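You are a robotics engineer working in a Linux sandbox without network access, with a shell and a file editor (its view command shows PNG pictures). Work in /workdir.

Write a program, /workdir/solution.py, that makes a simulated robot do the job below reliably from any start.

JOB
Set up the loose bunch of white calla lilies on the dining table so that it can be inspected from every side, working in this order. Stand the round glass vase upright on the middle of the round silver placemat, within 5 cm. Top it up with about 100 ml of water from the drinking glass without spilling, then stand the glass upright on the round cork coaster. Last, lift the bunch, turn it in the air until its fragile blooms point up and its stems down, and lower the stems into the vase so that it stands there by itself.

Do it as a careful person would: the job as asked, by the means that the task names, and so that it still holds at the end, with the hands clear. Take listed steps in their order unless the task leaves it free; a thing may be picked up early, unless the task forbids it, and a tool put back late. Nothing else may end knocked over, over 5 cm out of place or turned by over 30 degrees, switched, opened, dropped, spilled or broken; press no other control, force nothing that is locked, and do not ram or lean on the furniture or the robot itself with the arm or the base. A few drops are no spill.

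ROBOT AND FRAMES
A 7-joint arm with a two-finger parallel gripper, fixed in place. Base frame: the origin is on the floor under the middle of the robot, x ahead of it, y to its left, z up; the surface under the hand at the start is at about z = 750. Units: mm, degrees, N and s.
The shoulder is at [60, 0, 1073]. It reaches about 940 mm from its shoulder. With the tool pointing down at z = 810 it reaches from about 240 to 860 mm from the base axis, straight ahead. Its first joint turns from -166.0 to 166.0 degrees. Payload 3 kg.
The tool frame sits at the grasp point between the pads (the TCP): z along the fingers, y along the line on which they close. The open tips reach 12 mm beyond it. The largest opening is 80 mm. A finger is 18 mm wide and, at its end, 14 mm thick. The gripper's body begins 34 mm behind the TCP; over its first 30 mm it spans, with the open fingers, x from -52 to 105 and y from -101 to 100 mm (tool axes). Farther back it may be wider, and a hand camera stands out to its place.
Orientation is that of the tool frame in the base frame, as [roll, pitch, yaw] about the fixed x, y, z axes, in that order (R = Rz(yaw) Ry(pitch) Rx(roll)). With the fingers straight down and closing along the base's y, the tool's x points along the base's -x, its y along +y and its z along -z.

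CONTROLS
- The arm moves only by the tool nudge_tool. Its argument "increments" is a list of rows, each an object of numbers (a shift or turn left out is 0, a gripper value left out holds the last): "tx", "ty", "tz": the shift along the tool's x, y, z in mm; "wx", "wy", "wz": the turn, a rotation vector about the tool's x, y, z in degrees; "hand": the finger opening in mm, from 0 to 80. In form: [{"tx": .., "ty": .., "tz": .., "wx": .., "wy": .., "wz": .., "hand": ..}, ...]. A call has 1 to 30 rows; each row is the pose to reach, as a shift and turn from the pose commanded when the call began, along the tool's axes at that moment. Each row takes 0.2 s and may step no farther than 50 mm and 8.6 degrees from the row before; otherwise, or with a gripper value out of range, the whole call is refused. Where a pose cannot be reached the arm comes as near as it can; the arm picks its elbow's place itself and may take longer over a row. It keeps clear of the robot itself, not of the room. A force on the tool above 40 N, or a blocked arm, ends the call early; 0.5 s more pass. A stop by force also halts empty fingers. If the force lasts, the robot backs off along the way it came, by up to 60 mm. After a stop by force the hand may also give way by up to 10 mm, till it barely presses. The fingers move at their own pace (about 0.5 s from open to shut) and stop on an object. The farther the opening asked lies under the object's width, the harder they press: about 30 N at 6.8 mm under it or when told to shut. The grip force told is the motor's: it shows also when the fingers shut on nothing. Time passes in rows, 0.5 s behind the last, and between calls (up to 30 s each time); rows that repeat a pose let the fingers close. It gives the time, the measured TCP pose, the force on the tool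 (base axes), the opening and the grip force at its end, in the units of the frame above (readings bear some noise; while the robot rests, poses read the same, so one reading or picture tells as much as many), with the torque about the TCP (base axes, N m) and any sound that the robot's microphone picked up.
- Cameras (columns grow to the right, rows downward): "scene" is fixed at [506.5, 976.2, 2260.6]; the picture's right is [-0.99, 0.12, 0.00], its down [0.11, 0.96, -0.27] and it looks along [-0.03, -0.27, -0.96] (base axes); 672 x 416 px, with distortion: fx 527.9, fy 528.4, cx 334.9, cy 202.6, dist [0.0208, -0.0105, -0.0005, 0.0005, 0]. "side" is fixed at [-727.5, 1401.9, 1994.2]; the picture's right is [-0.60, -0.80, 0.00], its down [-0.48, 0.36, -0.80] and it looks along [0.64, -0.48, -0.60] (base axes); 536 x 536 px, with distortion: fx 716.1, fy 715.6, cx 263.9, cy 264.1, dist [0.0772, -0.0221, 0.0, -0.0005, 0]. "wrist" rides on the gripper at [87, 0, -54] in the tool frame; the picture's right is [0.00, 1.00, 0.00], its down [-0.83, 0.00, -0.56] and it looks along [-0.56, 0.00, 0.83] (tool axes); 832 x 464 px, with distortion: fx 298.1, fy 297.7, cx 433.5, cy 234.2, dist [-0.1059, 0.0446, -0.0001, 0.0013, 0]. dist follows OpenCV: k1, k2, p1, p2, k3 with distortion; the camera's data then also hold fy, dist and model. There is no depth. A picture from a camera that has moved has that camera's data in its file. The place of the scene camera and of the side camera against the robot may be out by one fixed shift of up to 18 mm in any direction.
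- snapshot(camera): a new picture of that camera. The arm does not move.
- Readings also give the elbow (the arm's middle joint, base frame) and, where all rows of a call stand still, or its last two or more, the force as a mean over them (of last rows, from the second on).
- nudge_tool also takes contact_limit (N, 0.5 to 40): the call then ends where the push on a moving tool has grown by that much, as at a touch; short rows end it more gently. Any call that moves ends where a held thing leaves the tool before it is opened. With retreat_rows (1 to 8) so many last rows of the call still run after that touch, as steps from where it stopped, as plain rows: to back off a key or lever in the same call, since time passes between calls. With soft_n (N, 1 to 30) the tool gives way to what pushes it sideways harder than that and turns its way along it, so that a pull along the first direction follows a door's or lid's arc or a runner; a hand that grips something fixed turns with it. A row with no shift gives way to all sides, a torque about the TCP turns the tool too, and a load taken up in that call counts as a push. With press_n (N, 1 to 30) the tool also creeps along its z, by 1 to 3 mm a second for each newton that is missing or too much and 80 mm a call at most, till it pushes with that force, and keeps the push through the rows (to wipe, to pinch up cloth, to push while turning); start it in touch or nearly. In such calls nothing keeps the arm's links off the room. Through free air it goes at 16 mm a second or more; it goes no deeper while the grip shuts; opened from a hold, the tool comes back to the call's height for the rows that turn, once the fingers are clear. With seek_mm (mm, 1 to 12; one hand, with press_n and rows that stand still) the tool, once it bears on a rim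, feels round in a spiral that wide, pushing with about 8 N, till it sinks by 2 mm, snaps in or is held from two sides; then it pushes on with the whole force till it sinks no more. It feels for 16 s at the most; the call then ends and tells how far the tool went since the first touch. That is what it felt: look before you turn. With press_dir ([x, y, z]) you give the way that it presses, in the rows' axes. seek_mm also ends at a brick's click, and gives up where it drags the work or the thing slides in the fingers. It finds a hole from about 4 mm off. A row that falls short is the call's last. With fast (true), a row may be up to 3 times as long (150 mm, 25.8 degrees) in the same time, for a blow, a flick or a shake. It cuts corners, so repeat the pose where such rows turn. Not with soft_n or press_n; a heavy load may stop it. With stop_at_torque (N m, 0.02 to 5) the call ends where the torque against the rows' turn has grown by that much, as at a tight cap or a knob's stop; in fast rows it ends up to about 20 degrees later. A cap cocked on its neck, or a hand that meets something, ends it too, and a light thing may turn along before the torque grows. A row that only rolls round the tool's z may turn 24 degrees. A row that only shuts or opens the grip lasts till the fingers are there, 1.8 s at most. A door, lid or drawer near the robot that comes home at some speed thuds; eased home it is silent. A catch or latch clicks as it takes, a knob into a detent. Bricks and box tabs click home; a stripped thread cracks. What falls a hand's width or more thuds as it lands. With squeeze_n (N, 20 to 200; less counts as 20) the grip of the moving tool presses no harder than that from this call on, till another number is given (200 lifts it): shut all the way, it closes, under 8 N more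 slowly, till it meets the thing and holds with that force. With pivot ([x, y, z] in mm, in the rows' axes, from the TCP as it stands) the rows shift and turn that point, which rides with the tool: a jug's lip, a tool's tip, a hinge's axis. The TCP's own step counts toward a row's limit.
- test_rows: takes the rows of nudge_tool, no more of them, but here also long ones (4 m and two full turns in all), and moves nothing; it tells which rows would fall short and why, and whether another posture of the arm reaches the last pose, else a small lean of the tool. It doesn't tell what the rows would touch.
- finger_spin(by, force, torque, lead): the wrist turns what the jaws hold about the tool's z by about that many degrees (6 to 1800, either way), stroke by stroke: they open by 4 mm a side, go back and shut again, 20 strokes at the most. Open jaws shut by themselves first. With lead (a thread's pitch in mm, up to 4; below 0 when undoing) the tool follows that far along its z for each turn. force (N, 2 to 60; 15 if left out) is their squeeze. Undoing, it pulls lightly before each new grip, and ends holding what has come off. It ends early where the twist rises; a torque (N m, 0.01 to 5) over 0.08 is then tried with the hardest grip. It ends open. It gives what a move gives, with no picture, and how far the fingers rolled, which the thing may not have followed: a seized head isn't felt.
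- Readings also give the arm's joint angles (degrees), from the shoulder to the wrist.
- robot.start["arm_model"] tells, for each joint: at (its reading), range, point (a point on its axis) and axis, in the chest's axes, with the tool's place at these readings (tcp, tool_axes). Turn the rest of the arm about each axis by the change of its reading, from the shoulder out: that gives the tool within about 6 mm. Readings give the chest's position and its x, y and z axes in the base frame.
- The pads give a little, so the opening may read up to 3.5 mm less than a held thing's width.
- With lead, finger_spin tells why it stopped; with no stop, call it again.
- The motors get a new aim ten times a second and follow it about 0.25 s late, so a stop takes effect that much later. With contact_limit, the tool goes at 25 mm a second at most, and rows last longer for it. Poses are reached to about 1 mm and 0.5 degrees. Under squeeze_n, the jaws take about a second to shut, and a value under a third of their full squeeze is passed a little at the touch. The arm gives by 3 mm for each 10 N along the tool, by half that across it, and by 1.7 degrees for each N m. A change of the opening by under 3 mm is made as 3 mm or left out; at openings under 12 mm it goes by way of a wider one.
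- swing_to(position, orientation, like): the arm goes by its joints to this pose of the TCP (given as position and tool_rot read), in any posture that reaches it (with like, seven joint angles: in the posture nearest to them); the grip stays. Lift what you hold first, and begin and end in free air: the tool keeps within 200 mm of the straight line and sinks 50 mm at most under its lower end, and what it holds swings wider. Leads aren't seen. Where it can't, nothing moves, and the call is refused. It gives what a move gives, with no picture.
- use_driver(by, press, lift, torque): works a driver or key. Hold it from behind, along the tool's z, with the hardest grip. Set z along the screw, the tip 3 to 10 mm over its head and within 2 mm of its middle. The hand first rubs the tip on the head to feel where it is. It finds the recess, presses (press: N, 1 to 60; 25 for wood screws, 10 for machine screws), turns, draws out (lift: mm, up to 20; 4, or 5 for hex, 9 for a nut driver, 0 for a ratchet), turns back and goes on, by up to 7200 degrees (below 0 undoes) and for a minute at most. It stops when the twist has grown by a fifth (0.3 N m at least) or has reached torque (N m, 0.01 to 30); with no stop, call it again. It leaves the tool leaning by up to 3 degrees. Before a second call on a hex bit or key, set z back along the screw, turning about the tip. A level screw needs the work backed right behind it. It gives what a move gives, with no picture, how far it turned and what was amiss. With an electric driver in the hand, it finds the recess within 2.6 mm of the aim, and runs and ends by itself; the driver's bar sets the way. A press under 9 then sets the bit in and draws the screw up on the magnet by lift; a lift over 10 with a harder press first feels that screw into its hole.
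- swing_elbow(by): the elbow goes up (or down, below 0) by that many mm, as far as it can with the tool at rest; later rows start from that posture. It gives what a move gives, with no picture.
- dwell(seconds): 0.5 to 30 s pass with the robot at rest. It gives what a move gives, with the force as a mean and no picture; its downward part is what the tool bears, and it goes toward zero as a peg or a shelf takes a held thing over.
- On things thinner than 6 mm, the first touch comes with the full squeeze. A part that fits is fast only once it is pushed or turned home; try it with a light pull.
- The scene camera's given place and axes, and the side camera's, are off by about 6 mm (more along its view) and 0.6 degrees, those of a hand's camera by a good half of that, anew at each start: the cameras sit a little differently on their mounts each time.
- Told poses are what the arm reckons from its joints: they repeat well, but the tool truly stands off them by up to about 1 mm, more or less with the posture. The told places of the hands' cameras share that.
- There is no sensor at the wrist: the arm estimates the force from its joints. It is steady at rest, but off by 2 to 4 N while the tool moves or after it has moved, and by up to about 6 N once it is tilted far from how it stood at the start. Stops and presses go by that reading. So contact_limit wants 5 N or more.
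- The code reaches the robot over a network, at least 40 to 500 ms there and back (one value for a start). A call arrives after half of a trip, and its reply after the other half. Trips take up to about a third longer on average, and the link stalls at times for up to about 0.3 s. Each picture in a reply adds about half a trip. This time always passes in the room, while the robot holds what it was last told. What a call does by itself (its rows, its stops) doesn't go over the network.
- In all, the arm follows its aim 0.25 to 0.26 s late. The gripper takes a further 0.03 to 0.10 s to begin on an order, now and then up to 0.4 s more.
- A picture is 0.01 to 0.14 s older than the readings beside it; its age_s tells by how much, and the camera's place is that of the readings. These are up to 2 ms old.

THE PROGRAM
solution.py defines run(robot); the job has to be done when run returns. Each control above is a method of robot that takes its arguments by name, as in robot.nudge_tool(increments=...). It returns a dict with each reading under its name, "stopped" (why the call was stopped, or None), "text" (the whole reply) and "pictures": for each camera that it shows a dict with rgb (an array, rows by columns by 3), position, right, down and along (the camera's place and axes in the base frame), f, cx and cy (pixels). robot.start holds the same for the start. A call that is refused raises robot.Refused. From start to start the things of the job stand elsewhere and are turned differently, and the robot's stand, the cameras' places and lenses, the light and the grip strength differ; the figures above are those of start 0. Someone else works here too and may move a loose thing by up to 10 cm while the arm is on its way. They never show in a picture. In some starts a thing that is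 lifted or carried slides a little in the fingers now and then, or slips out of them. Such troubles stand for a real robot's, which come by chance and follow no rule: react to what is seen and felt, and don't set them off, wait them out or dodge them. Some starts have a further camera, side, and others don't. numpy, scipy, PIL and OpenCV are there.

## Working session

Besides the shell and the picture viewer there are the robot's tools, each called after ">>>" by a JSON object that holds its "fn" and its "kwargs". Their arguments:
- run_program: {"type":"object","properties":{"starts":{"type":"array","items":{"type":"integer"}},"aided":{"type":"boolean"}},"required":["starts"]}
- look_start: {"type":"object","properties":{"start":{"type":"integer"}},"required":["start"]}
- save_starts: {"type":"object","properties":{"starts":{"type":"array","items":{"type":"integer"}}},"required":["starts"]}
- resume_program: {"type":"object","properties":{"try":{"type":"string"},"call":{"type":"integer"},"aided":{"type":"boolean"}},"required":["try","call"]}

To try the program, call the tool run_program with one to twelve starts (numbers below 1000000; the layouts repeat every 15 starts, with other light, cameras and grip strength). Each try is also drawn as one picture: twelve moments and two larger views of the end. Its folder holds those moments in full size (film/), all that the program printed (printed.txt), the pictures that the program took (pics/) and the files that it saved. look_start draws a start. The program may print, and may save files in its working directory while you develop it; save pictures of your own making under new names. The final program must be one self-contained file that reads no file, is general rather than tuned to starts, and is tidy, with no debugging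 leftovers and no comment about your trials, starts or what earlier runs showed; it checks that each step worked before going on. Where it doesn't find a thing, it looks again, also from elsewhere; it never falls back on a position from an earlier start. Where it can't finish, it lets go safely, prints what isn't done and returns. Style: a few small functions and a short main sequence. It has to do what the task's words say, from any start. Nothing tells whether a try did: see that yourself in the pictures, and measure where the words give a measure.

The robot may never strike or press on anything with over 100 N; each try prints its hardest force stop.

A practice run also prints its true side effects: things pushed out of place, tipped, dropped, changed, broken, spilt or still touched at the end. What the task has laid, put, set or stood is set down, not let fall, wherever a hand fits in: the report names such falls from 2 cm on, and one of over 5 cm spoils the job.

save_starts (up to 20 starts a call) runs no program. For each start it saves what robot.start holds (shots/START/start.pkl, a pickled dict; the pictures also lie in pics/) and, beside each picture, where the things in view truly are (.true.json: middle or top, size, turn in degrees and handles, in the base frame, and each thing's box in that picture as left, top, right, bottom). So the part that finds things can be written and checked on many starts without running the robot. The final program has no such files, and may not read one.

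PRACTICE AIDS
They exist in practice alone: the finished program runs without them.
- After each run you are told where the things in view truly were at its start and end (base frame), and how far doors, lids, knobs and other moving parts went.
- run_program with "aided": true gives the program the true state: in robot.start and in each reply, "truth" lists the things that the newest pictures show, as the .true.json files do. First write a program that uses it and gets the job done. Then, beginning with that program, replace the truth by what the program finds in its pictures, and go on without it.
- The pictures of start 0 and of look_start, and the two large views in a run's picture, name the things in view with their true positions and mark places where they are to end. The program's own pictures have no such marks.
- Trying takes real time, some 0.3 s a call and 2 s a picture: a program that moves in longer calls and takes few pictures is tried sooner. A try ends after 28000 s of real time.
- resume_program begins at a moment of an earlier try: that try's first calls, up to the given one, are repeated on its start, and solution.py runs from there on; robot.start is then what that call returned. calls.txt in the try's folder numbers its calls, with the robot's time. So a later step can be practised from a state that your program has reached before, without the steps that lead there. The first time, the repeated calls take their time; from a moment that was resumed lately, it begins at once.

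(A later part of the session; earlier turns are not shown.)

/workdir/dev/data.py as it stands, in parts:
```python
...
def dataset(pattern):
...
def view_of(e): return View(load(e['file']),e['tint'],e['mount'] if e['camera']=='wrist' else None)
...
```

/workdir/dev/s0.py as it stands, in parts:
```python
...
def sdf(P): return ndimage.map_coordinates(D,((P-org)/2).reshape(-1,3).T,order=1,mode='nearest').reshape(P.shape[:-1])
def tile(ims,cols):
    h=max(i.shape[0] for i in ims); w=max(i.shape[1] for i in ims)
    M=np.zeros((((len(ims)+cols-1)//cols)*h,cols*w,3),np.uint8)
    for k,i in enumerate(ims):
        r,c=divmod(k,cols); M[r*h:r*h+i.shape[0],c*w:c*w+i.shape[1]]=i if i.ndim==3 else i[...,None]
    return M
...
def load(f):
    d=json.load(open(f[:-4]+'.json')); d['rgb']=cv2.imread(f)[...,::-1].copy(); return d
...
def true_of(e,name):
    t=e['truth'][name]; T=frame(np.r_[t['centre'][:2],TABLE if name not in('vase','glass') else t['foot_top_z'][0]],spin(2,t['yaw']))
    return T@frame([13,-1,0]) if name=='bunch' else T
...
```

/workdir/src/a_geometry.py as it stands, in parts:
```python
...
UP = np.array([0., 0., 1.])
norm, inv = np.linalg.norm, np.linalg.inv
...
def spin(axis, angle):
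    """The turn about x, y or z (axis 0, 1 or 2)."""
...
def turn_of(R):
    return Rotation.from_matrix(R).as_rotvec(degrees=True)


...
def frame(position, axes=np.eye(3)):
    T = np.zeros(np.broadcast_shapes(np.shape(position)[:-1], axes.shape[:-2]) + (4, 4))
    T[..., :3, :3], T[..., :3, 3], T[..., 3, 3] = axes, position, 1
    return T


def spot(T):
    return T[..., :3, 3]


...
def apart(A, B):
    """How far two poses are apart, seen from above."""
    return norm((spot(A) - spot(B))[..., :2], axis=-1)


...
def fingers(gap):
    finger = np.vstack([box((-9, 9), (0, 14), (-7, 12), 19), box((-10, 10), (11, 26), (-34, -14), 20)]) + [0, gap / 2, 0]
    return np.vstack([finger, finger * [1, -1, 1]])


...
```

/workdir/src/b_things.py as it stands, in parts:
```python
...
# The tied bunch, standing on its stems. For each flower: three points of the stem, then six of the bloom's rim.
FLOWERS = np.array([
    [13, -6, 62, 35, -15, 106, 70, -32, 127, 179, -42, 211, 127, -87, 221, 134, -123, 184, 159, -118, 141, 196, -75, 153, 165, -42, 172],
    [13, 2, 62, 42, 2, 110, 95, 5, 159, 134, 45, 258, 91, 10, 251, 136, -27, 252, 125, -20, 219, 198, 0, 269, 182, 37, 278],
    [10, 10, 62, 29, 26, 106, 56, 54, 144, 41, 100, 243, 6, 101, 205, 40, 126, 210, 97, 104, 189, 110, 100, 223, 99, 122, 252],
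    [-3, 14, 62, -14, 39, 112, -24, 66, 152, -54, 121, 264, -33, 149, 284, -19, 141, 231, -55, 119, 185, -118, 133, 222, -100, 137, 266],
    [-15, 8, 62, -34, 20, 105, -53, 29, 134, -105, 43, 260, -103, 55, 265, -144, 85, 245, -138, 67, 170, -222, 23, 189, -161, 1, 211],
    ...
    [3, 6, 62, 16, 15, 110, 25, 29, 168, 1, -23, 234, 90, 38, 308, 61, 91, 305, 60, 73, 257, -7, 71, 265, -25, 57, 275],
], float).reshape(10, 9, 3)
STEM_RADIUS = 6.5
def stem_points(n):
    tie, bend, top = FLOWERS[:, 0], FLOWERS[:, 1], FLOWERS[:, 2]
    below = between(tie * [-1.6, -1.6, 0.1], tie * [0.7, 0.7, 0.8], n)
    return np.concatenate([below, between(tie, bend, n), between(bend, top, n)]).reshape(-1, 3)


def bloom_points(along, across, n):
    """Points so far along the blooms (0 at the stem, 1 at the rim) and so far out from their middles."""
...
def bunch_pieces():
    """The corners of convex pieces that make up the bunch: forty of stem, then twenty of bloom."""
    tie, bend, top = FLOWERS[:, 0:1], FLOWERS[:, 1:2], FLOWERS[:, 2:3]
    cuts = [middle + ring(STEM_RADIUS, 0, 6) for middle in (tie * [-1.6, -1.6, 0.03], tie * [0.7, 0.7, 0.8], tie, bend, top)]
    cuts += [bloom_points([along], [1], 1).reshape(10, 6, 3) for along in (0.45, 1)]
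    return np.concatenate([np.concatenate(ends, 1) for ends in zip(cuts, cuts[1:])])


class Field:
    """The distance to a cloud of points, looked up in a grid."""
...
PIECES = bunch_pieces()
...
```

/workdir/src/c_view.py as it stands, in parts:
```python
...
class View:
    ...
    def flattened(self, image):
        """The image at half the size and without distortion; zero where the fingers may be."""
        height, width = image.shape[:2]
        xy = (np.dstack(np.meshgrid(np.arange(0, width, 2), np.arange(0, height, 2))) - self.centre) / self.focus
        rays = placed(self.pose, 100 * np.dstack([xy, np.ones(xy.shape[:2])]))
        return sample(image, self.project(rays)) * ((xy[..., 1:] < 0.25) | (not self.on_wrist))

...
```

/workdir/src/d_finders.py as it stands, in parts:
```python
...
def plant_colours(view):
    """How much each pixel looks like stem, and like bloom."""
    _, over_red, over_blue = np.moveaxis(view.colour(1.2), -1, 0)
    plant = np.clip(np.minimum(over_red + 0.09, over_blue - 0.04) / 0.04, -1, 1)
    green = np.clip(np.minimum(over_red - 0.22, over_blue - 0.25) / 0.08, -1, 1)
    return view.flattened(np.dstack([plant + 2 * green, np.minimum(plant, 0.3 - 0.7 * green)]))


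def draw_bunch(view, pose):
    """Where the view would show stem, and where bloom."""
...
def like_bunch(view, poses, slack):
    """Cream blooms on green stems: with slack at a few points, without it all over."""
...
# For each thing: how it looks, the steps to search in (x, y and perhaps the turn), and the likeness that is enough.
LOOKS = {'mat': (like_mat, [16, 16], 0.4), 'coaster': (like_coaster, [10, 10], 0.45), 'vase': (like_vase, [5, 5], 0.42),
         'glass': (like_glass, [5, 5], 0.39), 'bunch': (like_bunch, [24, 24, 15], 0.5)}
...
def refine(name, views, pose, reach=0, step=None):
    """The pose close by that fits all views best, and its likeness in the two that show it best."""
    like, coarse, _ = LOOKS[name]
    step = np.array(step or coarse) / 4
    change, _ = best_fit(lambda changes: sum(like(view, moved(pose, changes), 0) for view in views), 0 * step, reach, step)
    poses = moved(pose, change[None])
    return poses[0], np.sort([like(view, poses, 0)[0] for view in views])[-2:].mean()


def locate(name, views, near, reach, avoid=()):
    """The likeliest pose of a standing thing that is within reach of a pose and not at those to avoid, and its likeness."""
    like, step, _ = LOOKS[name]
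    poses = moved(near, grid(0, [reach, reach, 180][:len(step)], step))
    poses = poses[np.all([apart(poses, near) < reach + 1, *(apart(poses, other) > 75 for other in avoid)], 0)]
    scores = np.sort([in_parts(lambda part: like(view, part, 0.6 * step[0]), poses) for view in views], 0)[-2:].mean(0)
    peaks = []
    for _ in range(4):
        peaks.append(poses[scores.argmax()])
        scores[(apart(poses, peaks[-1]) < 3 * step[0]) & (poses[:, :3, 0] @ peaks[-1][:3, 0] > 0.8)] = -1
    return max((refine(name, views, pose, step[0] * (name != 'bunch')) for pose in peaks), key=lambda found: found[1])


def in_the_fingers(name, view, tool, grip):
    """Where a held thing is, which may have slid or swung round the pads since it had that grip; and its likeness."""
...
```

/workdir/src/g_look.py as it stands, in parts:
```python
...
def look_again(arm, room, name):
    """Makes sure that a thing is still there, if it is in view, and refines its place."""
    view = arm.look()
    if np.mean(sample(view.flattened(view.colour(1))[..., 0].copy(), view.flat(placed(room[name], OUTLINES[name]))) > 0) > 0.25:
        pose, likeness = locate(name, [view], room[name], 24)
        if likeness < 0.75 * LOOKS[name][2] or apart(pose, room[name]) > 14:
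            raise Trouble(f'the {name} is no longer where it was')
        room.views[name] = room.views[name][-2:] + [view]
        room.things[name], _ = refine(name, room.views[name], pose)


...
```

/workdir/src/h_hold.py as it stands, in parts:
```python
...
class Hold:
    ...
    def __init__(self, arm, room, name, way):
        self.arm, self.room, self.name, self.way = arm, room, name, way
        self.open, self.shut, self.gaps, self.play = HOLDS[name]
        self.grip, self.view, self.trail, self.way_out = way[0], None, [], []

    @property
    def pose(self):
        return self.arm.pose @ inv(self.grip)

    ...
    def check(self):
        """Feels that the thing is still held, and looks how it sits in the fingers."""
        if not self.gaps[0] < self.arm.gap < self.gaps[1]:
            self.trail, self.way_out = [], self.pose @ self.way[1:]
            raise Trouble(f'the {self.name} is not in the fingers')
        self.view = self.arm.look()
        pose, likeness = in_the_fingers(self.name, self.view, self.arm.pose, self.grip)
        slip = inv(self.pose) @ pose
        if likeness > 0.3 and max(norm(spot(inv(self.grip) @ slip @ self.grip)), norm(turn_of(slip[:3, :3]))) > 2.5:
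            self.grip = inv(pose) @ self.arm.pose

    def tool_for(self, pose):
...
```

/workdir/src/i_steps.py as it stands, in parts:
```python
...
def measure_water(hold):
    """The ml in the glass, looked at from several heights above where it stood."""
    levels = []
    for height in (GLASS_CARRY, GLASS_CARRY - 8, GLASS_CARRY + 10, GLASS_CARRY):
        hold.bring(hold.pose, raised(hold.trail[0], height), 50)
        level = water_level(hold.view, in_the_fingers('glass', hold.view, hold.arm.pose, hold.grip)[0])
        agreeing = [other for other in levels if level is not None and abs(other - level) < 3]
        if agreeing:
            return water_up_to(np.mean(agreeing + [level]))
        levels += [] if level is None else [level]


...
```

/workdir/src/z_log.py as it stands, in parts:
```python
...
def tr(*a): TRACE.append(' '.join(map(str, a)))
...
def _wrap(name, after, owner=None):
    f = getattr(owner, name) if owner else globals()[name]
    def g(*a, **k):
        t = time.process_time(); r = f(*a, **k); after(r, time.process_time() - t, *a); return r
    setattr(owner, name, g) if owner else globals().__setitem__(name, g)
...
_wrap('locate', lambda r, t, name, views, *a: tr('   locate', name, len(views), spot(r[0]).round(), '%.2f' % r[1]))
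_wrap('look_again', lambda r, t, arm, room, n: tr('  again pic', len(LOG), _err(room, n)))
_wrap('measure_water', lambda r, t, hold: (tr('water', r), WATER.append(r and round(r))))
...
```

```bash
cd /workdir && grep -v locate runs/031_start0/trace.txt | cut -c1-150 | awk '!/held glass/ || NR%3==0'; wc -l src/*.py
```

```text
survey t 6.2 pic 7 ma -4,2 co 1,1 va 0,0 gl 1,-0 cpu 3
survey t 16.6 pic 10 bu 1,-1 -0° cpu 3
swing off [-9.  0.  9.  0.  1. -0. -1.]
travel t 22.2 best 30.3 az 63 grip [  0.   0. 105.] [ 68.  -4.  -5. 130.  -0.  53. -30.]
  again pic 12 va 0,0
  again pic 13 va 1,0
  again pic 14 va 2,0
   held vase pic 15 0.90 tcp in thing [  0.9   0.4 103. ] dip 89.5 tilt 0.7 low 2 | true 0 0.0 err [ 0. -0.  2.]
   held vase pic 16 0.87 tcp in thing [ -0.3   0.5 104. ] dip 88.0 tilt 1.6 low 17 | true 1 15.0 err [1. 2. 1.]
   held vase pic 17 0.86 tcp in thing [  0.   0. 103.] dip 90.0 tilt 0.2 low 20 | true 1 17.0 err [1. 1. 2.]
   held vase pic 18 0.88 tcp in thing [ -0.7   1.3 103. ] dip 90.0 tilt 0.2 low 20 | true 0 18.0 err [2. 1. 2.]
   held vase pic 19 0.86 tcp in thing [ -1.4   0.4 102.5] dip 89.5 tilt 0.7 low 19 | true 0 17.0 err [2. 0. 2.]
   held vase pic 20 0.85 tcp in thing [ -1.2   1.2 103.5] dip 90.0 tilt 0.3 low 17 | true 1 15.0 err [3. 0. 1.]
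   held vase pic 21 0.88 tcp in thing [ -0.7   1.3 102. ] dip 89.0 tilt 1.0 low 19 | true 1 15.0 err [ 2. -2.  3.]
   held vase pic 22 0.87 tcp in thing [ -0.6   1.  103. ] dip 90.0 tilt 0.2 low 18 | true 0 16.0 err [ 2. -0.  2.]
   held vase pic 23 0.85 tcp in thing [ -2.1  -0.2 105.1] dip 88.0 tilt 1.9 low 17 | true 0 16.0 err [4. 3. 1.]
put_down t 57.1 az 39 off [-0.3 -0.7  0.3] [-1.0, -1.6, 2.5]
survey t 67.5 pic 25 ma 1,-1 co 3,-2 va 4,-1 gl 2,-2 cpu 1
survey t 71.8 pic 27 bu 2,-0 0° cpu 1
swing off [ 6. -0. -6.  0.  0. -0. -0.]
travel t 82.0 best 13.1 az 165 grip [-5.  0. 56.] [ 29.   1.  -7. 139.  40. 110.  25.]
  again pic 28 gl 2,-2
  again pic 29 gl 1,-1
  again pic 30 gl 1,-0
   held glass pic 33 0.66 tcp in thing [-5.5  0.2 56.8] dip 12.7 tilt 0.9 low 27 | true 0 28.0 err [ 1.  0. -2.]
   level 60.5 pic 33
   held glass pic 34 0.67 tcp in thing [-5.3  0.5 57.1] dip 12.6 tilt 0.8 low 19 | true 1 20.0 err [ 0.  0. -1.]
   level 60.5 pic 34
water 158.54466634172408
  best_of 17.7 cpu 0
   held glass pic 36 0.62 tcp in thing [-5.4  0.5 56.8] dip 12.6 tilt 0.8 low 27 | true 0 28.0 err [ 1.  0. -1.]
   held glass pic 39 0.51 tcp in thing [-5.4  1.3 57.9] dip 12.8 tilt 0.7 low 27 | true 1 28.0 err [ 1.  1. -2.]
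   held glass pic 42 0.55 tcp in thing [-5.2  1.6 58. ] dip 12.5 tilt 0.6 low 28 | true 1 28.0 err [ 1.  1. -1.]
   held glass pic 45 0.44 tcp in thing [-4.7  1.7 58.1] dip 12.0 tilt 0.5 low 31 | true 1 32.0 err [ 2.  0. -2.]
  again pic 48 va 4,-0
   held glass pic 51 0.50 tcp in thing [-5.8  1.7 59.2] dip 15.0 tilt 67.2 low 131 | true 68 91.0 err [ 2.  0. -1.]
   held glass pic 54 0.49 tcp in thing [-3.1  1.6 58.8] dip 12.7 tilt 2.1 low 96 | true 1 96.0 err [ 3. -1. -1.]
   held glass pic 57 0.45 tcp in thing [-5.4  1.7 59.4] dip 15.0 tilt 1.4 low 30 | true 2 29.0 err [ 2.  1. -1.]
   held glass pic 60 0.49 tcp in thing [-5.4  1.7 59.1] dip 15.0 tilt 1.2 low 29 | true 2 29.0 err [ 1.  0. -2.]
   held glass pic 63 0.48 tcp in thing [-5.5  1.4 59.6] dip 15.5 tilt 1.7 low 28 | true 1 28.0 err [ 1.  1. -1.]
   held glass pic 66 0.57 tcp in thing [-5.6  1.2 60.2] dip 16.2 tilt 2.3 low 26 | true 1 27.0 err [ 0.  1. -2.]
   held glass pic 68 0.58 tcp in thing [-4.8  1.2 59.5] dip 15.3 tilt 0.8 low 29 | true 2 29.0 err [ 1.  1. -1.]
   level 27.0 pic 68
   held glass pic 69 0.59 tcp in thing [-5.3  1.2 59.5] dip 15.5 tilt 0.9 low 21 | true 2 20.0 err [ 0.  1. -1.]
   level 25.5 pic 69
water 52.645216041089135
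  best_of 25.3 cpu 0
   held glass pic 72 0.49 tcp in thing [-5.2  1.2 59.8] dip 15.6 tilt 0.8 low 29 | true 2 29.0 err [ 1.  1. -2.]
put_down t 203.8 az 165 off [-0.   0.1 -0.9] [2.4, -1.2, 0.5]
survey t 217.3 pic 75 ma -2,2 co 3,2 va 1,1 gl -2,-1 cpu 1
swing off [-3. -1.  6.  1. -6. -1.  1.]
swing off [-3.  1.  9. -1. -8.  1.  2.]
survey t 229.6 pic 77 bu 3,3 -1° cpu 1
travel t 239.7 best 7.6 az -91 grip [ 47.  40. 122.] [ 36.   9.  16. 118. 134.  43.  55.]
  again pic 78 bu 1,3 -0°
  again pic 79 bu 0,4 -1°
  again pic 80 bu -1,1 -0°
  again pic 81 bu -1,0 0°
survey t 289.1 pic 92 ma -2,0 co -1,-3 va 1,1 gl -1,-1 cpu 3
survey t 298.5 pic 94 bu 2,-0 0° cpu 1
travel t 306.1 best 7.4 az -90 grip [ 47.  40. 122.] [ 58.   9.  -8. 119. 133.  46.  59.]
  again pic 95 bu 0,0 0°
  again pic 96 bu 1,3 -0°
  again pic 97 bu -0,4 -1°
  again pic 98 bu -0,-2 -0°
  again pic 99 bu -0,-1 -0°
   held bunch pic 100 0.92 tcp in thing [ 32.3  27.5 113.1] dip -15.9 tilt 2.2 low 7 | true 0 -3.0 err 
  best_of 4.4 cpu 0
   held bunch pic 101 0.91 tcp in thing [ 31.   26.9 113.6] dip -16.8 tilt 0.9 low 20 | true 2 2.0 err 
   held bunch pic 102 0.91 tcp in thing [ 32.4  27.6 113.6] dip -16.3 tilt 0.4 low 77 | true 2 59.0 err 
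   held bunch pic 103 0.91 tcp in thing [ 32.2  27.8 113. ] dip -15.9 tilt 0.1 low 137 | true 2 119.0 err 
   held bunch pic 104 0.91 tcp in thing [ 31.8  27.  112.9] dip -16.3 tilt 0.6 low 137 | true 2 119.0 err 
   held bunch pic 105 0.91 tcp in thing [ 31.3  27.1 113. ] dip -16.3 tilt 0.4 low 137 | true 2 118.0 err 
   held bunch pic 106 0.91 tcp in thing [ 31.3  27.1 113. ] dip -16.3 tilt 0.6 low 138 | true 2 120.0 err 
   held bunch pic 107 0.92 tcp in thing [ 31.   27.2 114. ] dip -16.8 tilt 0.9 low 138 | true 2 121.0 err 
MOVED vase [-2.  6.  5.] in bunch t 347.8 tcp [637. 422. 969.] from [621.0, 460.0, 806.0] yaw -114.0 -116.0 pic 107
   held bunch pic 108 0.86 tcp in thing [ 27.6  25.5 113.8] dip -16.8 tilt 0.2 low 105 | true 8 72.0 err 
MOVED vase [ 0.  1. -5.] in bunch t 350.3 tcp [637. 425. 928.] from [619.0, 466.0, 811.0] yaw -116.0 -117.0 pic 108
   held bunch pic 109 0.87 tcp in thing [ 27.7  25.8 114.2] dip -16.8 tilt 0.9 low 63 | true 7 34.0 err 
   held bunch pic 110 0.87 tcp in thing [ 28.6  26.4 114.3] dip -16.3 tilt 0.2 low 31 | true 7 0.0 err 
STOP bunch 356.0 stopped in row 12: the force on the tool changed by as much as was asked; the commanded po [636. 426. 880.] [1.4, -0.4, -3.6]
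MOVED vase [-1. 10.  0.] in bunch t 356.0 tcp [636. 426. 880.] from [619.0, 467.0, 806.0] yaw -117.0 -117.0 pic 110
STOP bunch 358.0 stopped in row 6: the force on the tool changed by as much as was asked; the commanded pos [637. 426. 877.] [1.5, -1.8, -2.5]
put_down t 358.0 az -110 off [ 0.4 -0.5  4. ] [1.5, -1.8, -2.5]
swing off [-8.  0.  7. -0.  1.  1. -0.]
in vase True [621. 496. 759.] lean 8
survey t 395.9 pic 118 ma -3,-2 co -1,-2 gl 2,-2 cpu 2
  213 src/a_geometry.py
  100 src/b_things.py
  113 src/c_view.py
  164 src/d_finders.py
   64 src/e_arm.py
  150 src/f_room.py
   89 src/g_look.py
  103 src/h_hold.py
  222 src/i_steps.py
   56 src/j_run.py
   68 src/z_log.py
 1342 total
```

```bash
cd /workdir && grep -A14 'again pic 81' runs/031_start0/trace.txt | cut -c1-100; cat > dev/k8.py <<'E'
exec(open('/workdir/dev/data.py').read())
def show(v,T):
    im=v.flattened(v.rgb.astype(np.float32)); r=draw_bunch(v,T)@np.uint8([1,2]); im=(255*(im/255)**.75).astype(np.uint8)
    im[cv2.dilate(r,np.ones((2,2)))!=cv2.erode(r,np.ones((2,2)))]=255,0,0; return im[:170]
if __name__=='__main__':
  D=dataset('031_*'); ims=[]
  for k in (81,99):
    e=D[k]; v=view_of(e); T=true_of(D[80],'bunch'); T2=in_the_fingers('bunch',v,e['tool'],inv(T)@e['tool'])[0] if k==99 else locate('bunch',[v],T,24)[0]
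    c=plant_colours(v)[:170]; print(like_bunch(v,np.array([T,T,T2]),0))
    ims+=[show(v,T),show(v,T2),np.uint8(np.dstack([128+127*c[...,1],128+42*c[...,0],128+127*c[...,1]]))]
  cv2.imwrite('dev/m.png',cv2.resize(tile(ims,3),None,fx=1.5,fy=1.5)[...,::-1])
E
export OMP_NUM_THREADS=1 OPENBLAS_NUM_THREADS=1; python3 dev/k8.py
```

```text
  again pic 81 bu -1,0 0°
   locate bunch 1 [366. 859. 750.] 0.72
   locate mat 2 [614. 484. 750.] 0.85
   locate coaster 2 [138. 403. 750.] 0.45
   locate vase 2 [622. 461. 752.] 0.72
   locate glass 2 [139. 397. 756.] 0.38
   locate coaster 3 [138. 403. 750.] 0.44
   locate glass 3 [139. 397. 756.] 0.53
   locate coaster 1 [125. 399. 750.] 0.31
   locate coaster 3 [138. 403. 750.] 0.23
   locate coaster 3 [779. 187. 750.] 0.18
   locate coaster 3 [850.  36. 750.] 0.19
   locate coaster 3 [137. 398. 750.] 0.26
   locate coaster 3 [137. 398. 750.] 0.26
   locate coaster 3 [135. 398. 750.] 0.52
[0.90810259 0.90810259 0.68653842]
[0.64929378 0.64929378 0.8379608 ]
```

View /workdir/dev/m.png

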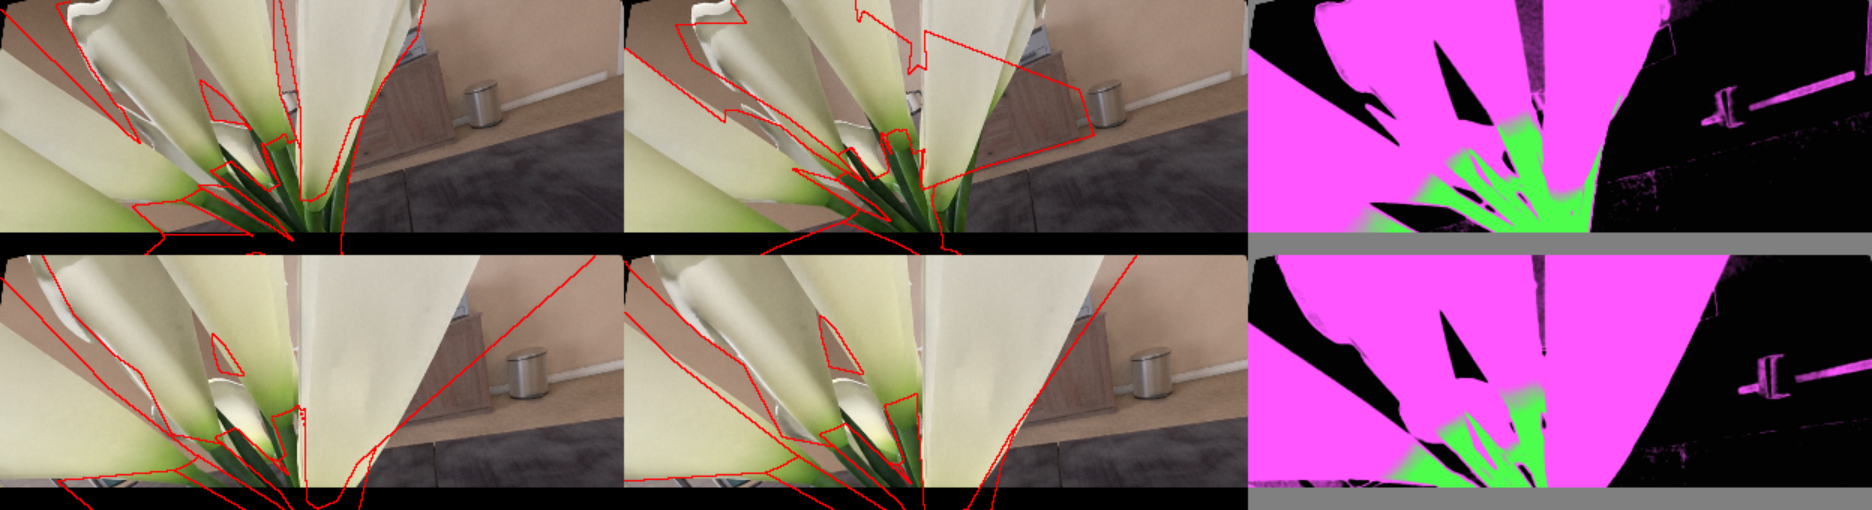

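```bash
cd /workdir && cat > dev/k9.py <<'E'
exec(open('/workdir/dev/k8.py').read().split("\nif __name__")[0])
def standing_views(pattern):
    D=dataset(pattern); out=[]; held={}
    for k,e in enumerate(D):
        if e['camera']!='wrist' or 'bunch' not in e['truth']: continue
        t=e['truth']['bunch']
        if t['tilt']>0 or norm(np.subtract(t['centre'],e['truth']['vase']['centre'])[:2])<100 or t['centre'][2]>904: continue
        v=view_of(e); T=true_of(e,'bunch'); c=plant_colours(v); area=np.count_nonzero(c*draw_bunch(v,T))
        if area>4000 and like_bunch(v,T[None],0)[0]>.3:
            v.c=c; v.area=area; v.T=T; v.e=e; v.rgb=v.rgb; out.append(v)
    return out
if __name__=='__main__':
    V=standing_views(sys.argv[1]); plant_colours=lambda v:v.c
    for v in V:
        g=inv(v.T)@v.pose; v.key=tuple(np.round(spot(g)/45).astype(int))
    from collections import Counter
    n=Counter(v.key for v in V); seen=Counter(); W=[]
    for v in V[::-1]:
        seen[v.key]+=1
        if seen[v.key]<=3: v.w=(2 if v.e['gap']<20 else 1)/min(n[v.key],3)**.5; W.append(v)
    print(len(V),len(W),flush=True); F0=FLOWERS.copy()
    def loss():
        global PIECES; PIECES=bunch_pieces()
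        return np.mean([v.w*np.vdot(v.c,draw_bunch(v,v.T))/(v.area+1500) for v in W])-2e-7*((FLOWERS-F0)**2).sum()
    best=loss(); print(best,flush=True); rng=np.random.default_rng(0); t0=time.time()
    for step in (8,8,4,4,4,2,2):
        for f in range(10):
            for j in range(9):
                for a in range(3):
                    if j==0 and a==2: continue
                    d=step if j>1 else max(1,step//4) if j==0 else max(1,step//2)
                    for s in (1,-1):
                        ok=False
                        while True:
                            FLOWERS[f,j,a]+=s*d; l=loss()
                            if l>best: best=l; ok=True
                            else: FLOWERS[f,j,a]-=s*d; break
                        if ok: break
        print(step,best,time.time()-t0,flush=True); np.save('dev/flowers2.npy',FLOWERS)
    print(np.abs(FLOWERS-F0).max(2).astype(int))
E
export OMP_NUM_THREADS=1 OPENBLAS_NUM_THREADS=1; python3 dev/k9.py '021_* 029_* 030_* 031_*'
```

```text
94 79
0.6104626694925088
8 0.6380661239719281 14.465328931808472
8 0.6404116650291736 27.33998990058899
4 0.6477911163088175 40.595531940460205
4 0.6495884428961185 52.70235633850098
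4 0.6499438098910839 64.8964319229126
2 0.6525341144342417 77.87023520469666
2 0.6535541245626075 89.95492839813232
[[ 8  4  2 10  6  8  4  2  6]
 [15  1  6  6  8 26  4  4 10]
 [ 5  4  2 36  6 12 30  2  4]
 [ 8  2  8 10  2  2  6  8  6]
 [ 4  6  4  6  8  4 22  8  8]
 [ 2  2 12  4  4  4  4  2  4]
 [ 3 14 14  8  0  2  6  4  4]
 [ 6 12  4 20 14  4  8  8  0]
 [ 2 14  6  8  4  8  2  4  8]
 [ 7  4  8  8  6  8 14  8  6]]
```

```bash
cd /workdir && cat > dev/k10.py <<'E'
exec(open('/workdir/dev/k9.py').read().split("\nif __name__")[0])
V=standing_views(sys.argv[1]); plant_colours=lambda v:v.c; rng=np.random.default_rng(0)
for name,F in (('old',FLOWERS.copy()),('new',np.load('dev/flowers2.npy'))):
    FLOWERS[:]=F; PIECES=bunch_pieces(); E=[]; ims=[]; print(name)
    for v in V:
        if v.e['gap']<20:
            g=inv(v.T)@v.e['tool']; P,s=in_the_fingers('bunch',v,v.e['tool'],g); h=inv(P)@v.e['tool']
            print(v.e['run'][4:],(spot(h)-spot(g)).round(),'%.1f° %.2f'%(turn_of((inv(g)@h)[:3,:3])[1],s),end=' | '); ims.append(show(v,v.T))
        else:
            T,s=refine('bunch',[v],v.T@frame([*rng.normal(size=2)*3,0],spin(2,rng.normal()*2))); d=inv(v.T)@T
            E.append([*spot(d)[:2],turn_of(d[:3,:3])[2],s,norm(spot(v.pose)-spot(v.T)-UP*150)])
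    E=np.array(E); print()
    for lo,hi in ((0,200),(200,300),(300,900)):
        e=E[(E[:,4]>lo)&(E[:,4]<hi)]; print(lo,len(e),'mean',e[:,:4].mean(0).round(1),'rms',np.sqrt((e[:,:3]**2).mean(0)).round(1),'max',np.abs(e[:,:3]).max(0).round(1),'min s %.2f'%e[:,3].min())
ims=ims[-4:]+[show(v,v.T) for v in V[-14:-6]]
cv2.imwrite('dev/m.png',tile(ims,4)[...,::-1])
E
export OMP_NUM_THREADS=1 OPENBLAS_NUM_THREADS=1; python3 dev/k10.py '021_* 029_* 030_* 031_*'
```

```text
old
start0 [3. 2. 4.] -4.5° 0.86 | start1 [-12. -10. -11.] 4.0° 0.94 | start10 [-8. -4. -9.] 1.5° 0.95 | start13 [-13. -10. -10.] 5.0° 0.88 | start2 [-8. -6. -9.] 2.5° 0.94 | start12 [  1.  16. -10.] -1.5° 0.48 | start0 [-7. -6. -8.] 0.5° 0.92 | 
0 12 mean [ 0.2 -1.5  0.1  0.9] rms [1.2 2.3 1.3] max [2.4 4.2 3.4] min s 0.79
200 25 mean [-0.8 -1.2 -0.   0.8] rms [2.9 3.6 1.5] max [10.7 10.6  3.7] min s 0.50
300 50 mean [-1.9 -0.1  0.3  0.7] rms [5.3 4.1 2.3] max [18.  19.7 11.5] min s 0.35
new
start0 [2. 1. 3.] -2.0° 0.92 | start1 [-4. -4. -3.] -0.0° 1.01 | start10 [-4. -0. -3.] -0.0° 1.00 | start13 [-2. -2. -2.] 1.0° 0.95 | start2 [1. 0. 0.] -0.5° 1.00 | start12 [ 0. -2. -1.] -1.5° 0.57 | start0 [-1.  0.  1.] -1.0° 0.96 | 
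0 12 mean [ 0.5 -0.4  0.2  1.1] rms [1.  1.2 0.7] max [2.2 2.5 1.3] min s 0.92
200 25 mean [0.5 0.4 0.3 0.9] rms [1.4 1.6 0.8] max [3.5 3.7 2.6] min s 0.56
300 50 mean [-1.1  0.3  0.3  0.8] rms [4.  3.1 1.5] max [16.4 15.   7.5] min s 0.37
```

View /workdir/dev/m.png

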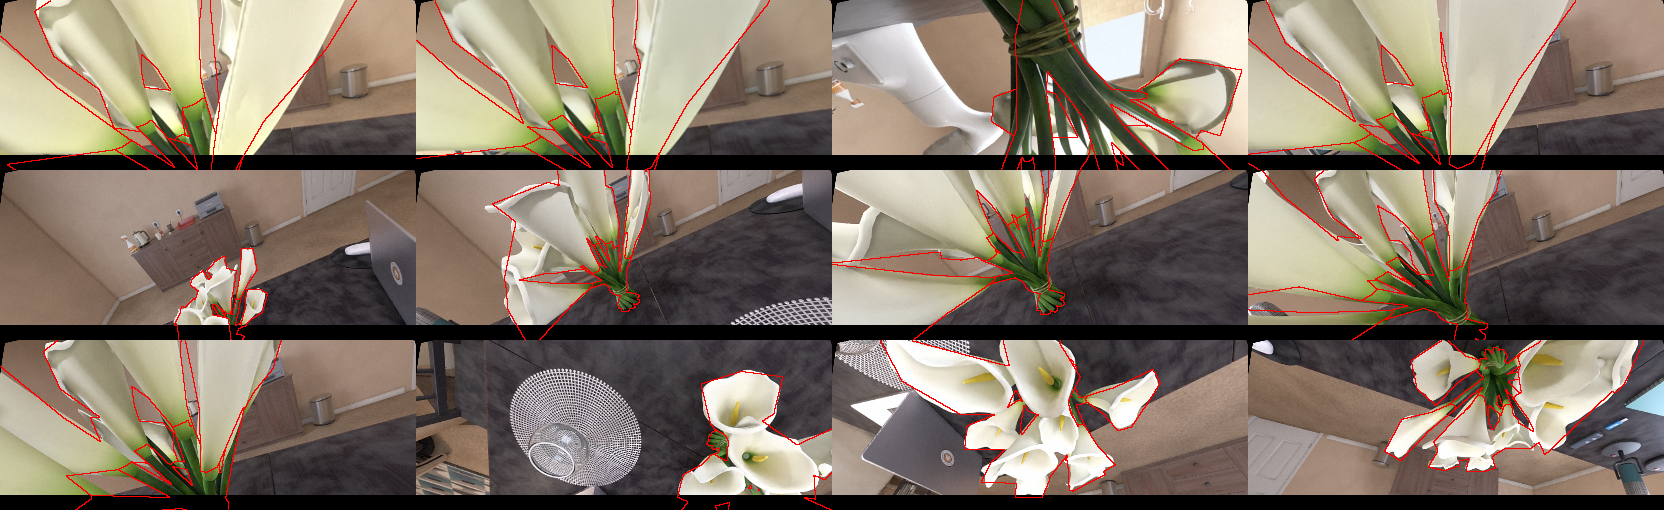

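```bash
cd /workdir && cat > dev/k11.py <<'E'
exec(open('/workdir/dev/data.py').read())
P=np.argwhere((D<=0)&(D>-2.5))*2+org; P=P[P[:,2]>100]; print(len(P))
for name,F in (('old',FLOWERS.copy()),('new',np.load('dev/flowers2.npy'))):
    FLOWERS[:]=F; B=Field(bloom_points(np.linspace(0, 1, 45), np.linspace(0, 1, 12), 25)); S=Field(stem_points(25)); d=np.minimum(B(P),S(P)-STEM_RADIUS)
    print(name,np.percentile(d,[50,90,99,100]).round(1),'model outside hull',np.percentile(sdf(bloom_points([.5,1],[1],3)),[50,90,100]).round(1))
    far=P[d>14]; print(np.unique((far//40*40).astype(int),axis=0,return_counts=True))
E
export OMP_NUM_THREADS=1 OPENBLAS_NUM_THREADS=1; python3 dev/k11.py | tr -s ' \n' ' '
```

```text
89697 old [ 0. 3. 8.2 33.6] model outside hull [-0.9 0. 0.7] (array([[-40, -40, 120], [-40, 0, 80], [-40, 0, 120], [-40, 0, 160], [ 0, -40, 160], [ 0, 0, 120], [ 0, 0, 160]]), array([14, 8, 32, 26, 1, 11, 13])) new [ 0. 4.3 12. 36.5] model outside hull [-1. 3. 11.1] (array([[-160, 40, 160], [ -40, -40, 80], [ -40, -40, 120], [ -40, 0, 80], [ -40, 0, 120], [ -40, 0, 160], [ 0, -40, 80], [ 0, -40, 120], [ 0, 0, 80], [ 0, 0, 120], [ 0, 0, 160], [ 0, 80, 200], [ 0, 80, 240], [ 40, 80, 200], [ 40, 80, 240], [ 80, 0, 200], [ 80, 80, 160], [ 120, -40, 240]]), array([22, 23, 35, 89, 69, 26, 14, 6, 3, 12, 2, 11, 1, 7, 63, 1, 15, 5])) 
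```

```bash
cd /workdir && cat > dev/setfl.py <<'E'
import numpy as np,re
F=np.load('/workdir/dev/flowers2.npy').reshape(10,27).astype(int)
p='/workdir/src/b_things.py'; s=open(p).read(); a=s.index('FLOWERS = np.array([\n')+21; b=s.index('], float).reshape(10, 9, 3)')
open(p,'w').write(s[:a]+''.join('    %s,\n'%r.tolist() for r in F)+s[b:])
E
python3 dev/setfl.py; python3 - <<'E'
p='src/d_finders.py'; s=open(p).read()
s=s.replace("[10, 10], 0.45)","[10, 10], 0.3)")
s=s.replace('''    step = np.array(step or coarse) / 4
''','''    step, reach = np.array(step or coarse) / 4, 0 if name == 'bunch' else reach
''').replace("step[0] * (name != 'bunch'))","step[0])")
open(p,'w').write(s)
p='src/g_look.py'; s=open(p).read()
s=s.replace('''locate(name, [view], room[name], 24)
        if likeness < 0.75 * LOOKS[name][2] or apart(pose, room[name]) > 14:''','''refine(name, [view], room[name], 20)
        if likeness < 0.75 * LOOKS[name][2] or apart(pose, room[name]) > 20 or pose[:3, 0] @ room[name][:3, 0] < 0.985:''')
open(p,'w').write(s)
p='src/h_hold.py'; s=open(p).read()
s=s.replace('''        self.grip, self.view, self.trail, self.way_out = way[0], None, [], []
''','''        self.grip, self.trail, self.way_out = way[0], [], []
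        self.view, self.seen, self.bias = None, None, None
''')
s=s.replace('''        """Feels that the thing is still held, and looks how it sits in the fingers."""''','''        """Feels that the thing is still held, and looks whether it sits in the fingers as it did at first."""''')
s=s.replace('''        pose, likeness = in_the_fingers(self.name, self.view, self.arm.pose, self.grip)
        slip = inv(self.pose) @ pose
        if likeness > 0.3 and max(norm(spot(inv(self.grip) @ slip @ self.grip)), norm(turn_of(slip[:3, :3]))) > 2.5:
            self.grip = inv(pose) @ self.arm.pose
''','''        self.seen, likeness = in_the_fingers(self.name, self.view, self.arm.pose, self.grip)
        if likeness > 0.3:
            self.bias = inv(self.seen) @ self.pose if self.bias is None else self.bias
            grip = inv(self.seen @ self.bias) @ self.arm.pose
            slip = inv(self.grip) @ grip
            if max(norm(spot(slip)), norm(turn_of(slip[:3, :3]))) > 2.5:
                self.grip = grip
''')
open(p,'w').write(s)
p='src/i_steps.py'; s=open(p).read()
s=s.replace("in_the_fingers('glass', hold.view, hold.arm.pose, hold.grip)[0]","hold.seen")
open(p,'w').write(s)
p='src/z_log.py'; s=open(p).read()
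s=s.replace("_wrap('look_again'","_wrap('refine', lambda r, t, name, views, *a: len(views) == 1 and tr('   refine', name, spot(r[0]).round(), '%.2f' % r[1]))\n_wrap('look_again'")
open(p,'w').write(s)
E
sh build.sh src/z_log.py
```

```text
(no output)
```

>>> {"fn": "run_program", "kwargs": {"starts": [16,27,20,29], "aided": true}}

```text
start 16: the program ran to its end; ended at 428 s after 233 calls; force stops 0; side effects: none; picture: runs/032_start16/film.png
truly, at the start (base frame, mm): glass vase middle [260.0, 550.0, 805.0], turned -90.0 degrees; round placemat middle [566.0, 534.0, 751.0], turned -90.0 degrees; drinking glass middle [262.0, 411.0, 805.0], turned 7.0 degrees; cork coaster middle [93.0, 424.0, 753.0], turned 134.0 degrees; calla lily bunch middle [349.0, 892.0, 903.0], turned -90.0 degrees; glass vase top [260.0, 550.0, 757.0], turned -90.0 degrees
truly, at the end (base frame, mm): glass vase middle [555.0, 515.0, 806.0], turned -115.0 degrees; round placemat middle [566.0, 534.0, 751.0], turned -90.0 degrees; drinking glass middle [98.0, 425.0, 811.0], turned 5.0 degrees; cork coaster middle [93.0, 424.0, 753.0], turned 134.0 degrees; calla lily bunch middle [557.0, 527.0, 911.0], turned -97.0 degrees; glass vase top [555.0, 515.0, 759.0], turned -115.0 degrees
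truly, parts that move: laptop lid turns from 0 (shut) to 105 (open) degrees: 101.5 at the start, 101.5 to 101.5 on the way, 101.5 at the end; dial turns from 0 (shut) to 355 (open) degrees: 0 at the start, 0 to 0 on the way, 0 at the end; escape key slides from 0 (shut) to 2 (open) mm: -0 at the start, -0 to -0 on the way, -0 at the end; grave key slides from 0 (shut) to 2 (open) mm: -0 at the start, -0 to -0 on the way, -0 at the end; dim key slides from 0 (shut) to 2 (open) mm: -0 at the start, -0 to -0 on the way, -0 at the end; 1 key slides from 0 (shut) to 2 (open) mm: -0 at the start, -0 to -0 on the way, -0 at the end; tab key slides from 0 (shut) to 2 (open) mm: -0 at the start, -0 to -0 on the way, -0 at the end; bright key slides from 0 (shut) to 2 (open) mm: -0 at the start, -0 to -0 on the way, -0 at the end
Done; 100 ml went into the vase.
water [138, 37] slip {'vase': '16mm 7°', 'glass': '3mm 1°', 'bunch': '2mm 6°'} pics 97

start 27: the program ran to its end; ended at 277 s after 172 calls; force stops 0; side effects: none; picture: runs/032_start27/film.png
truly, at the start (base frame, mm): glass vase middle [750.0, 160.0, 805.0], turned 0.0 degrees; round placemat middle [766.0, 466.0, 751.0], turned 0.0 degrees; drinking glass middle [944.0, -27.0, 805.0], turned 171.0 degrees; cork coaster middle [828.0, -59.0, 753.0], turned -165.0 degrees; calla lily bunch middle [408.0, 249.0, 903.0], turned 0.0 degrees; glass vase top [750.0, 160.0, 757.0], turned 0.0 degrees; notebook middle [570.0, -190.0, 756.0], turned -80.0 degrees
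truly, at the end (base frame, mm): glass vase middle [749.0, 456.0, 806.0], turned 23.0 degrees; round placemat middle [766.0, 466.0, 751.0], turned 0.0 degrees; drinking glass middle [944.0, -27.0, 805.0], turned 171.0 degrees; cork coaster middle [828.0, -59.0, 753.0], turned -165.0 degrees; calla lily bunch middle [408.0, 249.0, 903.0], turned 0.0 degrees; glass vase top [749.0, 456.0, 759.0], turned 23.0 degrees
truly, parts that move: dial turns from 0 (shut) to 355 (open) degrees: 0 at the start, 0 to 0 on the way, 0 at the end; laptop lid turns from 0 (shut) to 105 (open) degrees: 101.5 at the start, 101.5 to 101.5 on the way, 101.5 at the end; escape key slides from 0 (shut) to 2 (open) mm: -0 at the start, -0 to -0 on the way, -0 at the end; grave key slides from 0 (shut) to 2 (open) mm: -0 at the start, -0 to -0 on the way, -0 at the end; dim key slides from 0 (shut) to 2 (open) mm: -0 at the start, -0 to -0 on the way, -0 at the end; 1 key slides from 0 (shut) to 2 (open) mm: -0 at the start, -0 to -0 on the way, -0 at the end; tab key slides from 0 (shut) to 2 (open) mm: -0 at the start, -0 to -0 on the way, -0 at the end; bright key slides from 0 (shut) to 2 (open) mm: -0 at the start, -0 to -0 on the way, -0 at the end
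Trying again: there is no clear way.
Trying again: there is no clear way.
Trying again: there is no clear way.
Trying again: there is no clear way.
Trying again: there is no clear way.
Trying again: there is no clear way.
Trying again: there is no clear way.
Trying again: there is no clear way.
Trying again: there is no clear way.
Trying again: there is no clear way.
Trying again: there is no clear way.
Not done: top up the vase, stand the glass on the coaster, stand the bunch in the vase
water [] slip {'vase': '1mm 1°'} pics 72

start 20: the program ran to its end; ended at 364 s after 235 calls; force stops 0; side effects: none; picture: runs/032_start20/film.png
truly, at the start (base frame, mm): glass vase middle [500.0, -160.0, 805.0], turned 180.0 degrees; round placemat middle [484.0, -466.0, 751.0], turned 180.0 degrees; drinking glass middle [354.0, -152.0, 805.0], turned 58.0 degrees; cork coaster middle [341.0, 45.0, 753.0], turned 174.0 degrees; calla lily bunch middle [842.0, -249.0, 903.0], turned 180.0 degrees; glass vase top [500.0, -160.0, 757.0], turned 180.0 degrees
truly, at the end (base frame, mm): glass vase middle [461.0, -478.0, 806.0], turned 150.0 degrees; round placemat middle [484.0, -466.0, 751.0], turned 180.0 degrees; drinking glass middle [343.0, 46.0, 811.0], turned 102.0 degrees; cork coaster middle [340.0, 45.0, 753.0], turned 174.0 degrees; calla lily bunch middle [471.0, -474.0, 912.0], turned -156.0 degrees; glass vase top [461.0, -478.0, 759.0], turned 150.0 degrees; pen middle [535.0, 170.0, 755.0], turned -78.0 degrees
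truly, parts that move: dial turns from 0 (shut) to 355 (open) degrees: 0 at the start, 0 to 0 on the way, 0 at the end; escape key slides from 0 (shut) to 2 (open) mm: -0 at the start, -0 to -0 on the way, -0 at the end; grave key slides from 0 (shut) to 2 (open) mm: -0 at the start, -0 to -0 on the way, -0 at the end; dim key slides from 0 (shut) to 2 (open) mm: -0 at the start, -0 to -0 on the way, -0 at the end; 1 key slides from 0 (shut) to 2 (open) mm: -0 at the start, -0 to -0 on the way, -0 at the end; tab key slides from 0 (shut) to 2 (open) mm: -0 at the start, -0 to -0 on the way, -0 at the end; bright key slides from 0 (shut) to 2 (open) mm: -0 at the start, -0 to -0 on the way, -0 at the end; 2 key slides from 0 (shut) to 2 (open) mm: -0 at the start, -0 to -0 on the way, -0 at the end
Done; 106 ml went into the vase.
water [159, 53] slip {'vase': '0mm 0°', 'glass': '17mm 23°', 'bunch': '3mm 4°'} pics 94

start 29: the program ran to its end; ended at 333 s after 246 calls; force stops 0; side effects: none; picture: runs/032_start29/film.png
truly, at the start (base frame, mm): glass vase middle [160.0, 500.0, 805.0], turned -90.0 degrees; round placemat middle [466.0, 484.0, 751.0], turned -90.0 degrees; drinking glass middle [151.0, 372.0, 805.0], turned -176.0 degrees; cork coaster middle [29.0, 334.0, 753.0], turned 156.0 degrees; calla lily bunch middle [249.0, 842.0, 903.0], turned -90.0 degrees; glass vase top [160.0, 500.0, 757.0], turned -90.0 degrees
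truly, at the end (base frame, mm): glass vase middle [481.0, 469.0, 806.0], turned -122.0 degrees; round placemat middle [466.0, 484.0, 751.0], turned -90.0 degrees; drinking glass middle [34.0, 337.0, 811.0], turned -170.0 degrees; cork coaster middle [29.0, 334.0, 753.0], turned 156.0 degrees; calla lily bunch middle [473.0, 481.0, 911.0], turned -66.0 degrees; glass vase top [481.0, 469.0, 759.0], turned -122.0 degrees
truly, parts that move: dial turns from 0 (shut) to 355 (open) degrees: 0 at the start, 0 to 0 on the way, 0 at the end; escape key slides from 0 (shut) to 2 (open) mm: -0 at the start, -0 to -0 on the way, -0 at the end; grave key slides from 0 (shut) to 2 (open) mm: -0 at the start, -0 to -0 on the way, -0 at the end; dim key slides from 0 (shut) to 2 (open) mm: -0 at the start, -0 to -0 on the way, -0 at the end; 1 key slides from 0 (shut) to 2 (open) mm: -0 at the start, -0 to -0 on the way, -0 at the end; tab key slides from 0 (shut) to 2 (open) mm: -0 at the start, -0 to -0 on the way, -0 at the end; bright key slides from 0 (shut) to 2 (open) mm: -0 at the start, -0 to -0 on the way, -0 at the end; 2 key slides from 0 (shut) to 2 (open) mm: -0 at the start, -0 to -0 on the way, -0 at the end
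Done; 90 ml went into the vase.
water [150, 59] slip {'vase': '0mm 0°', 'glass': '26mm 7°', 'bunch': '5mm 3°'} pics 102
```

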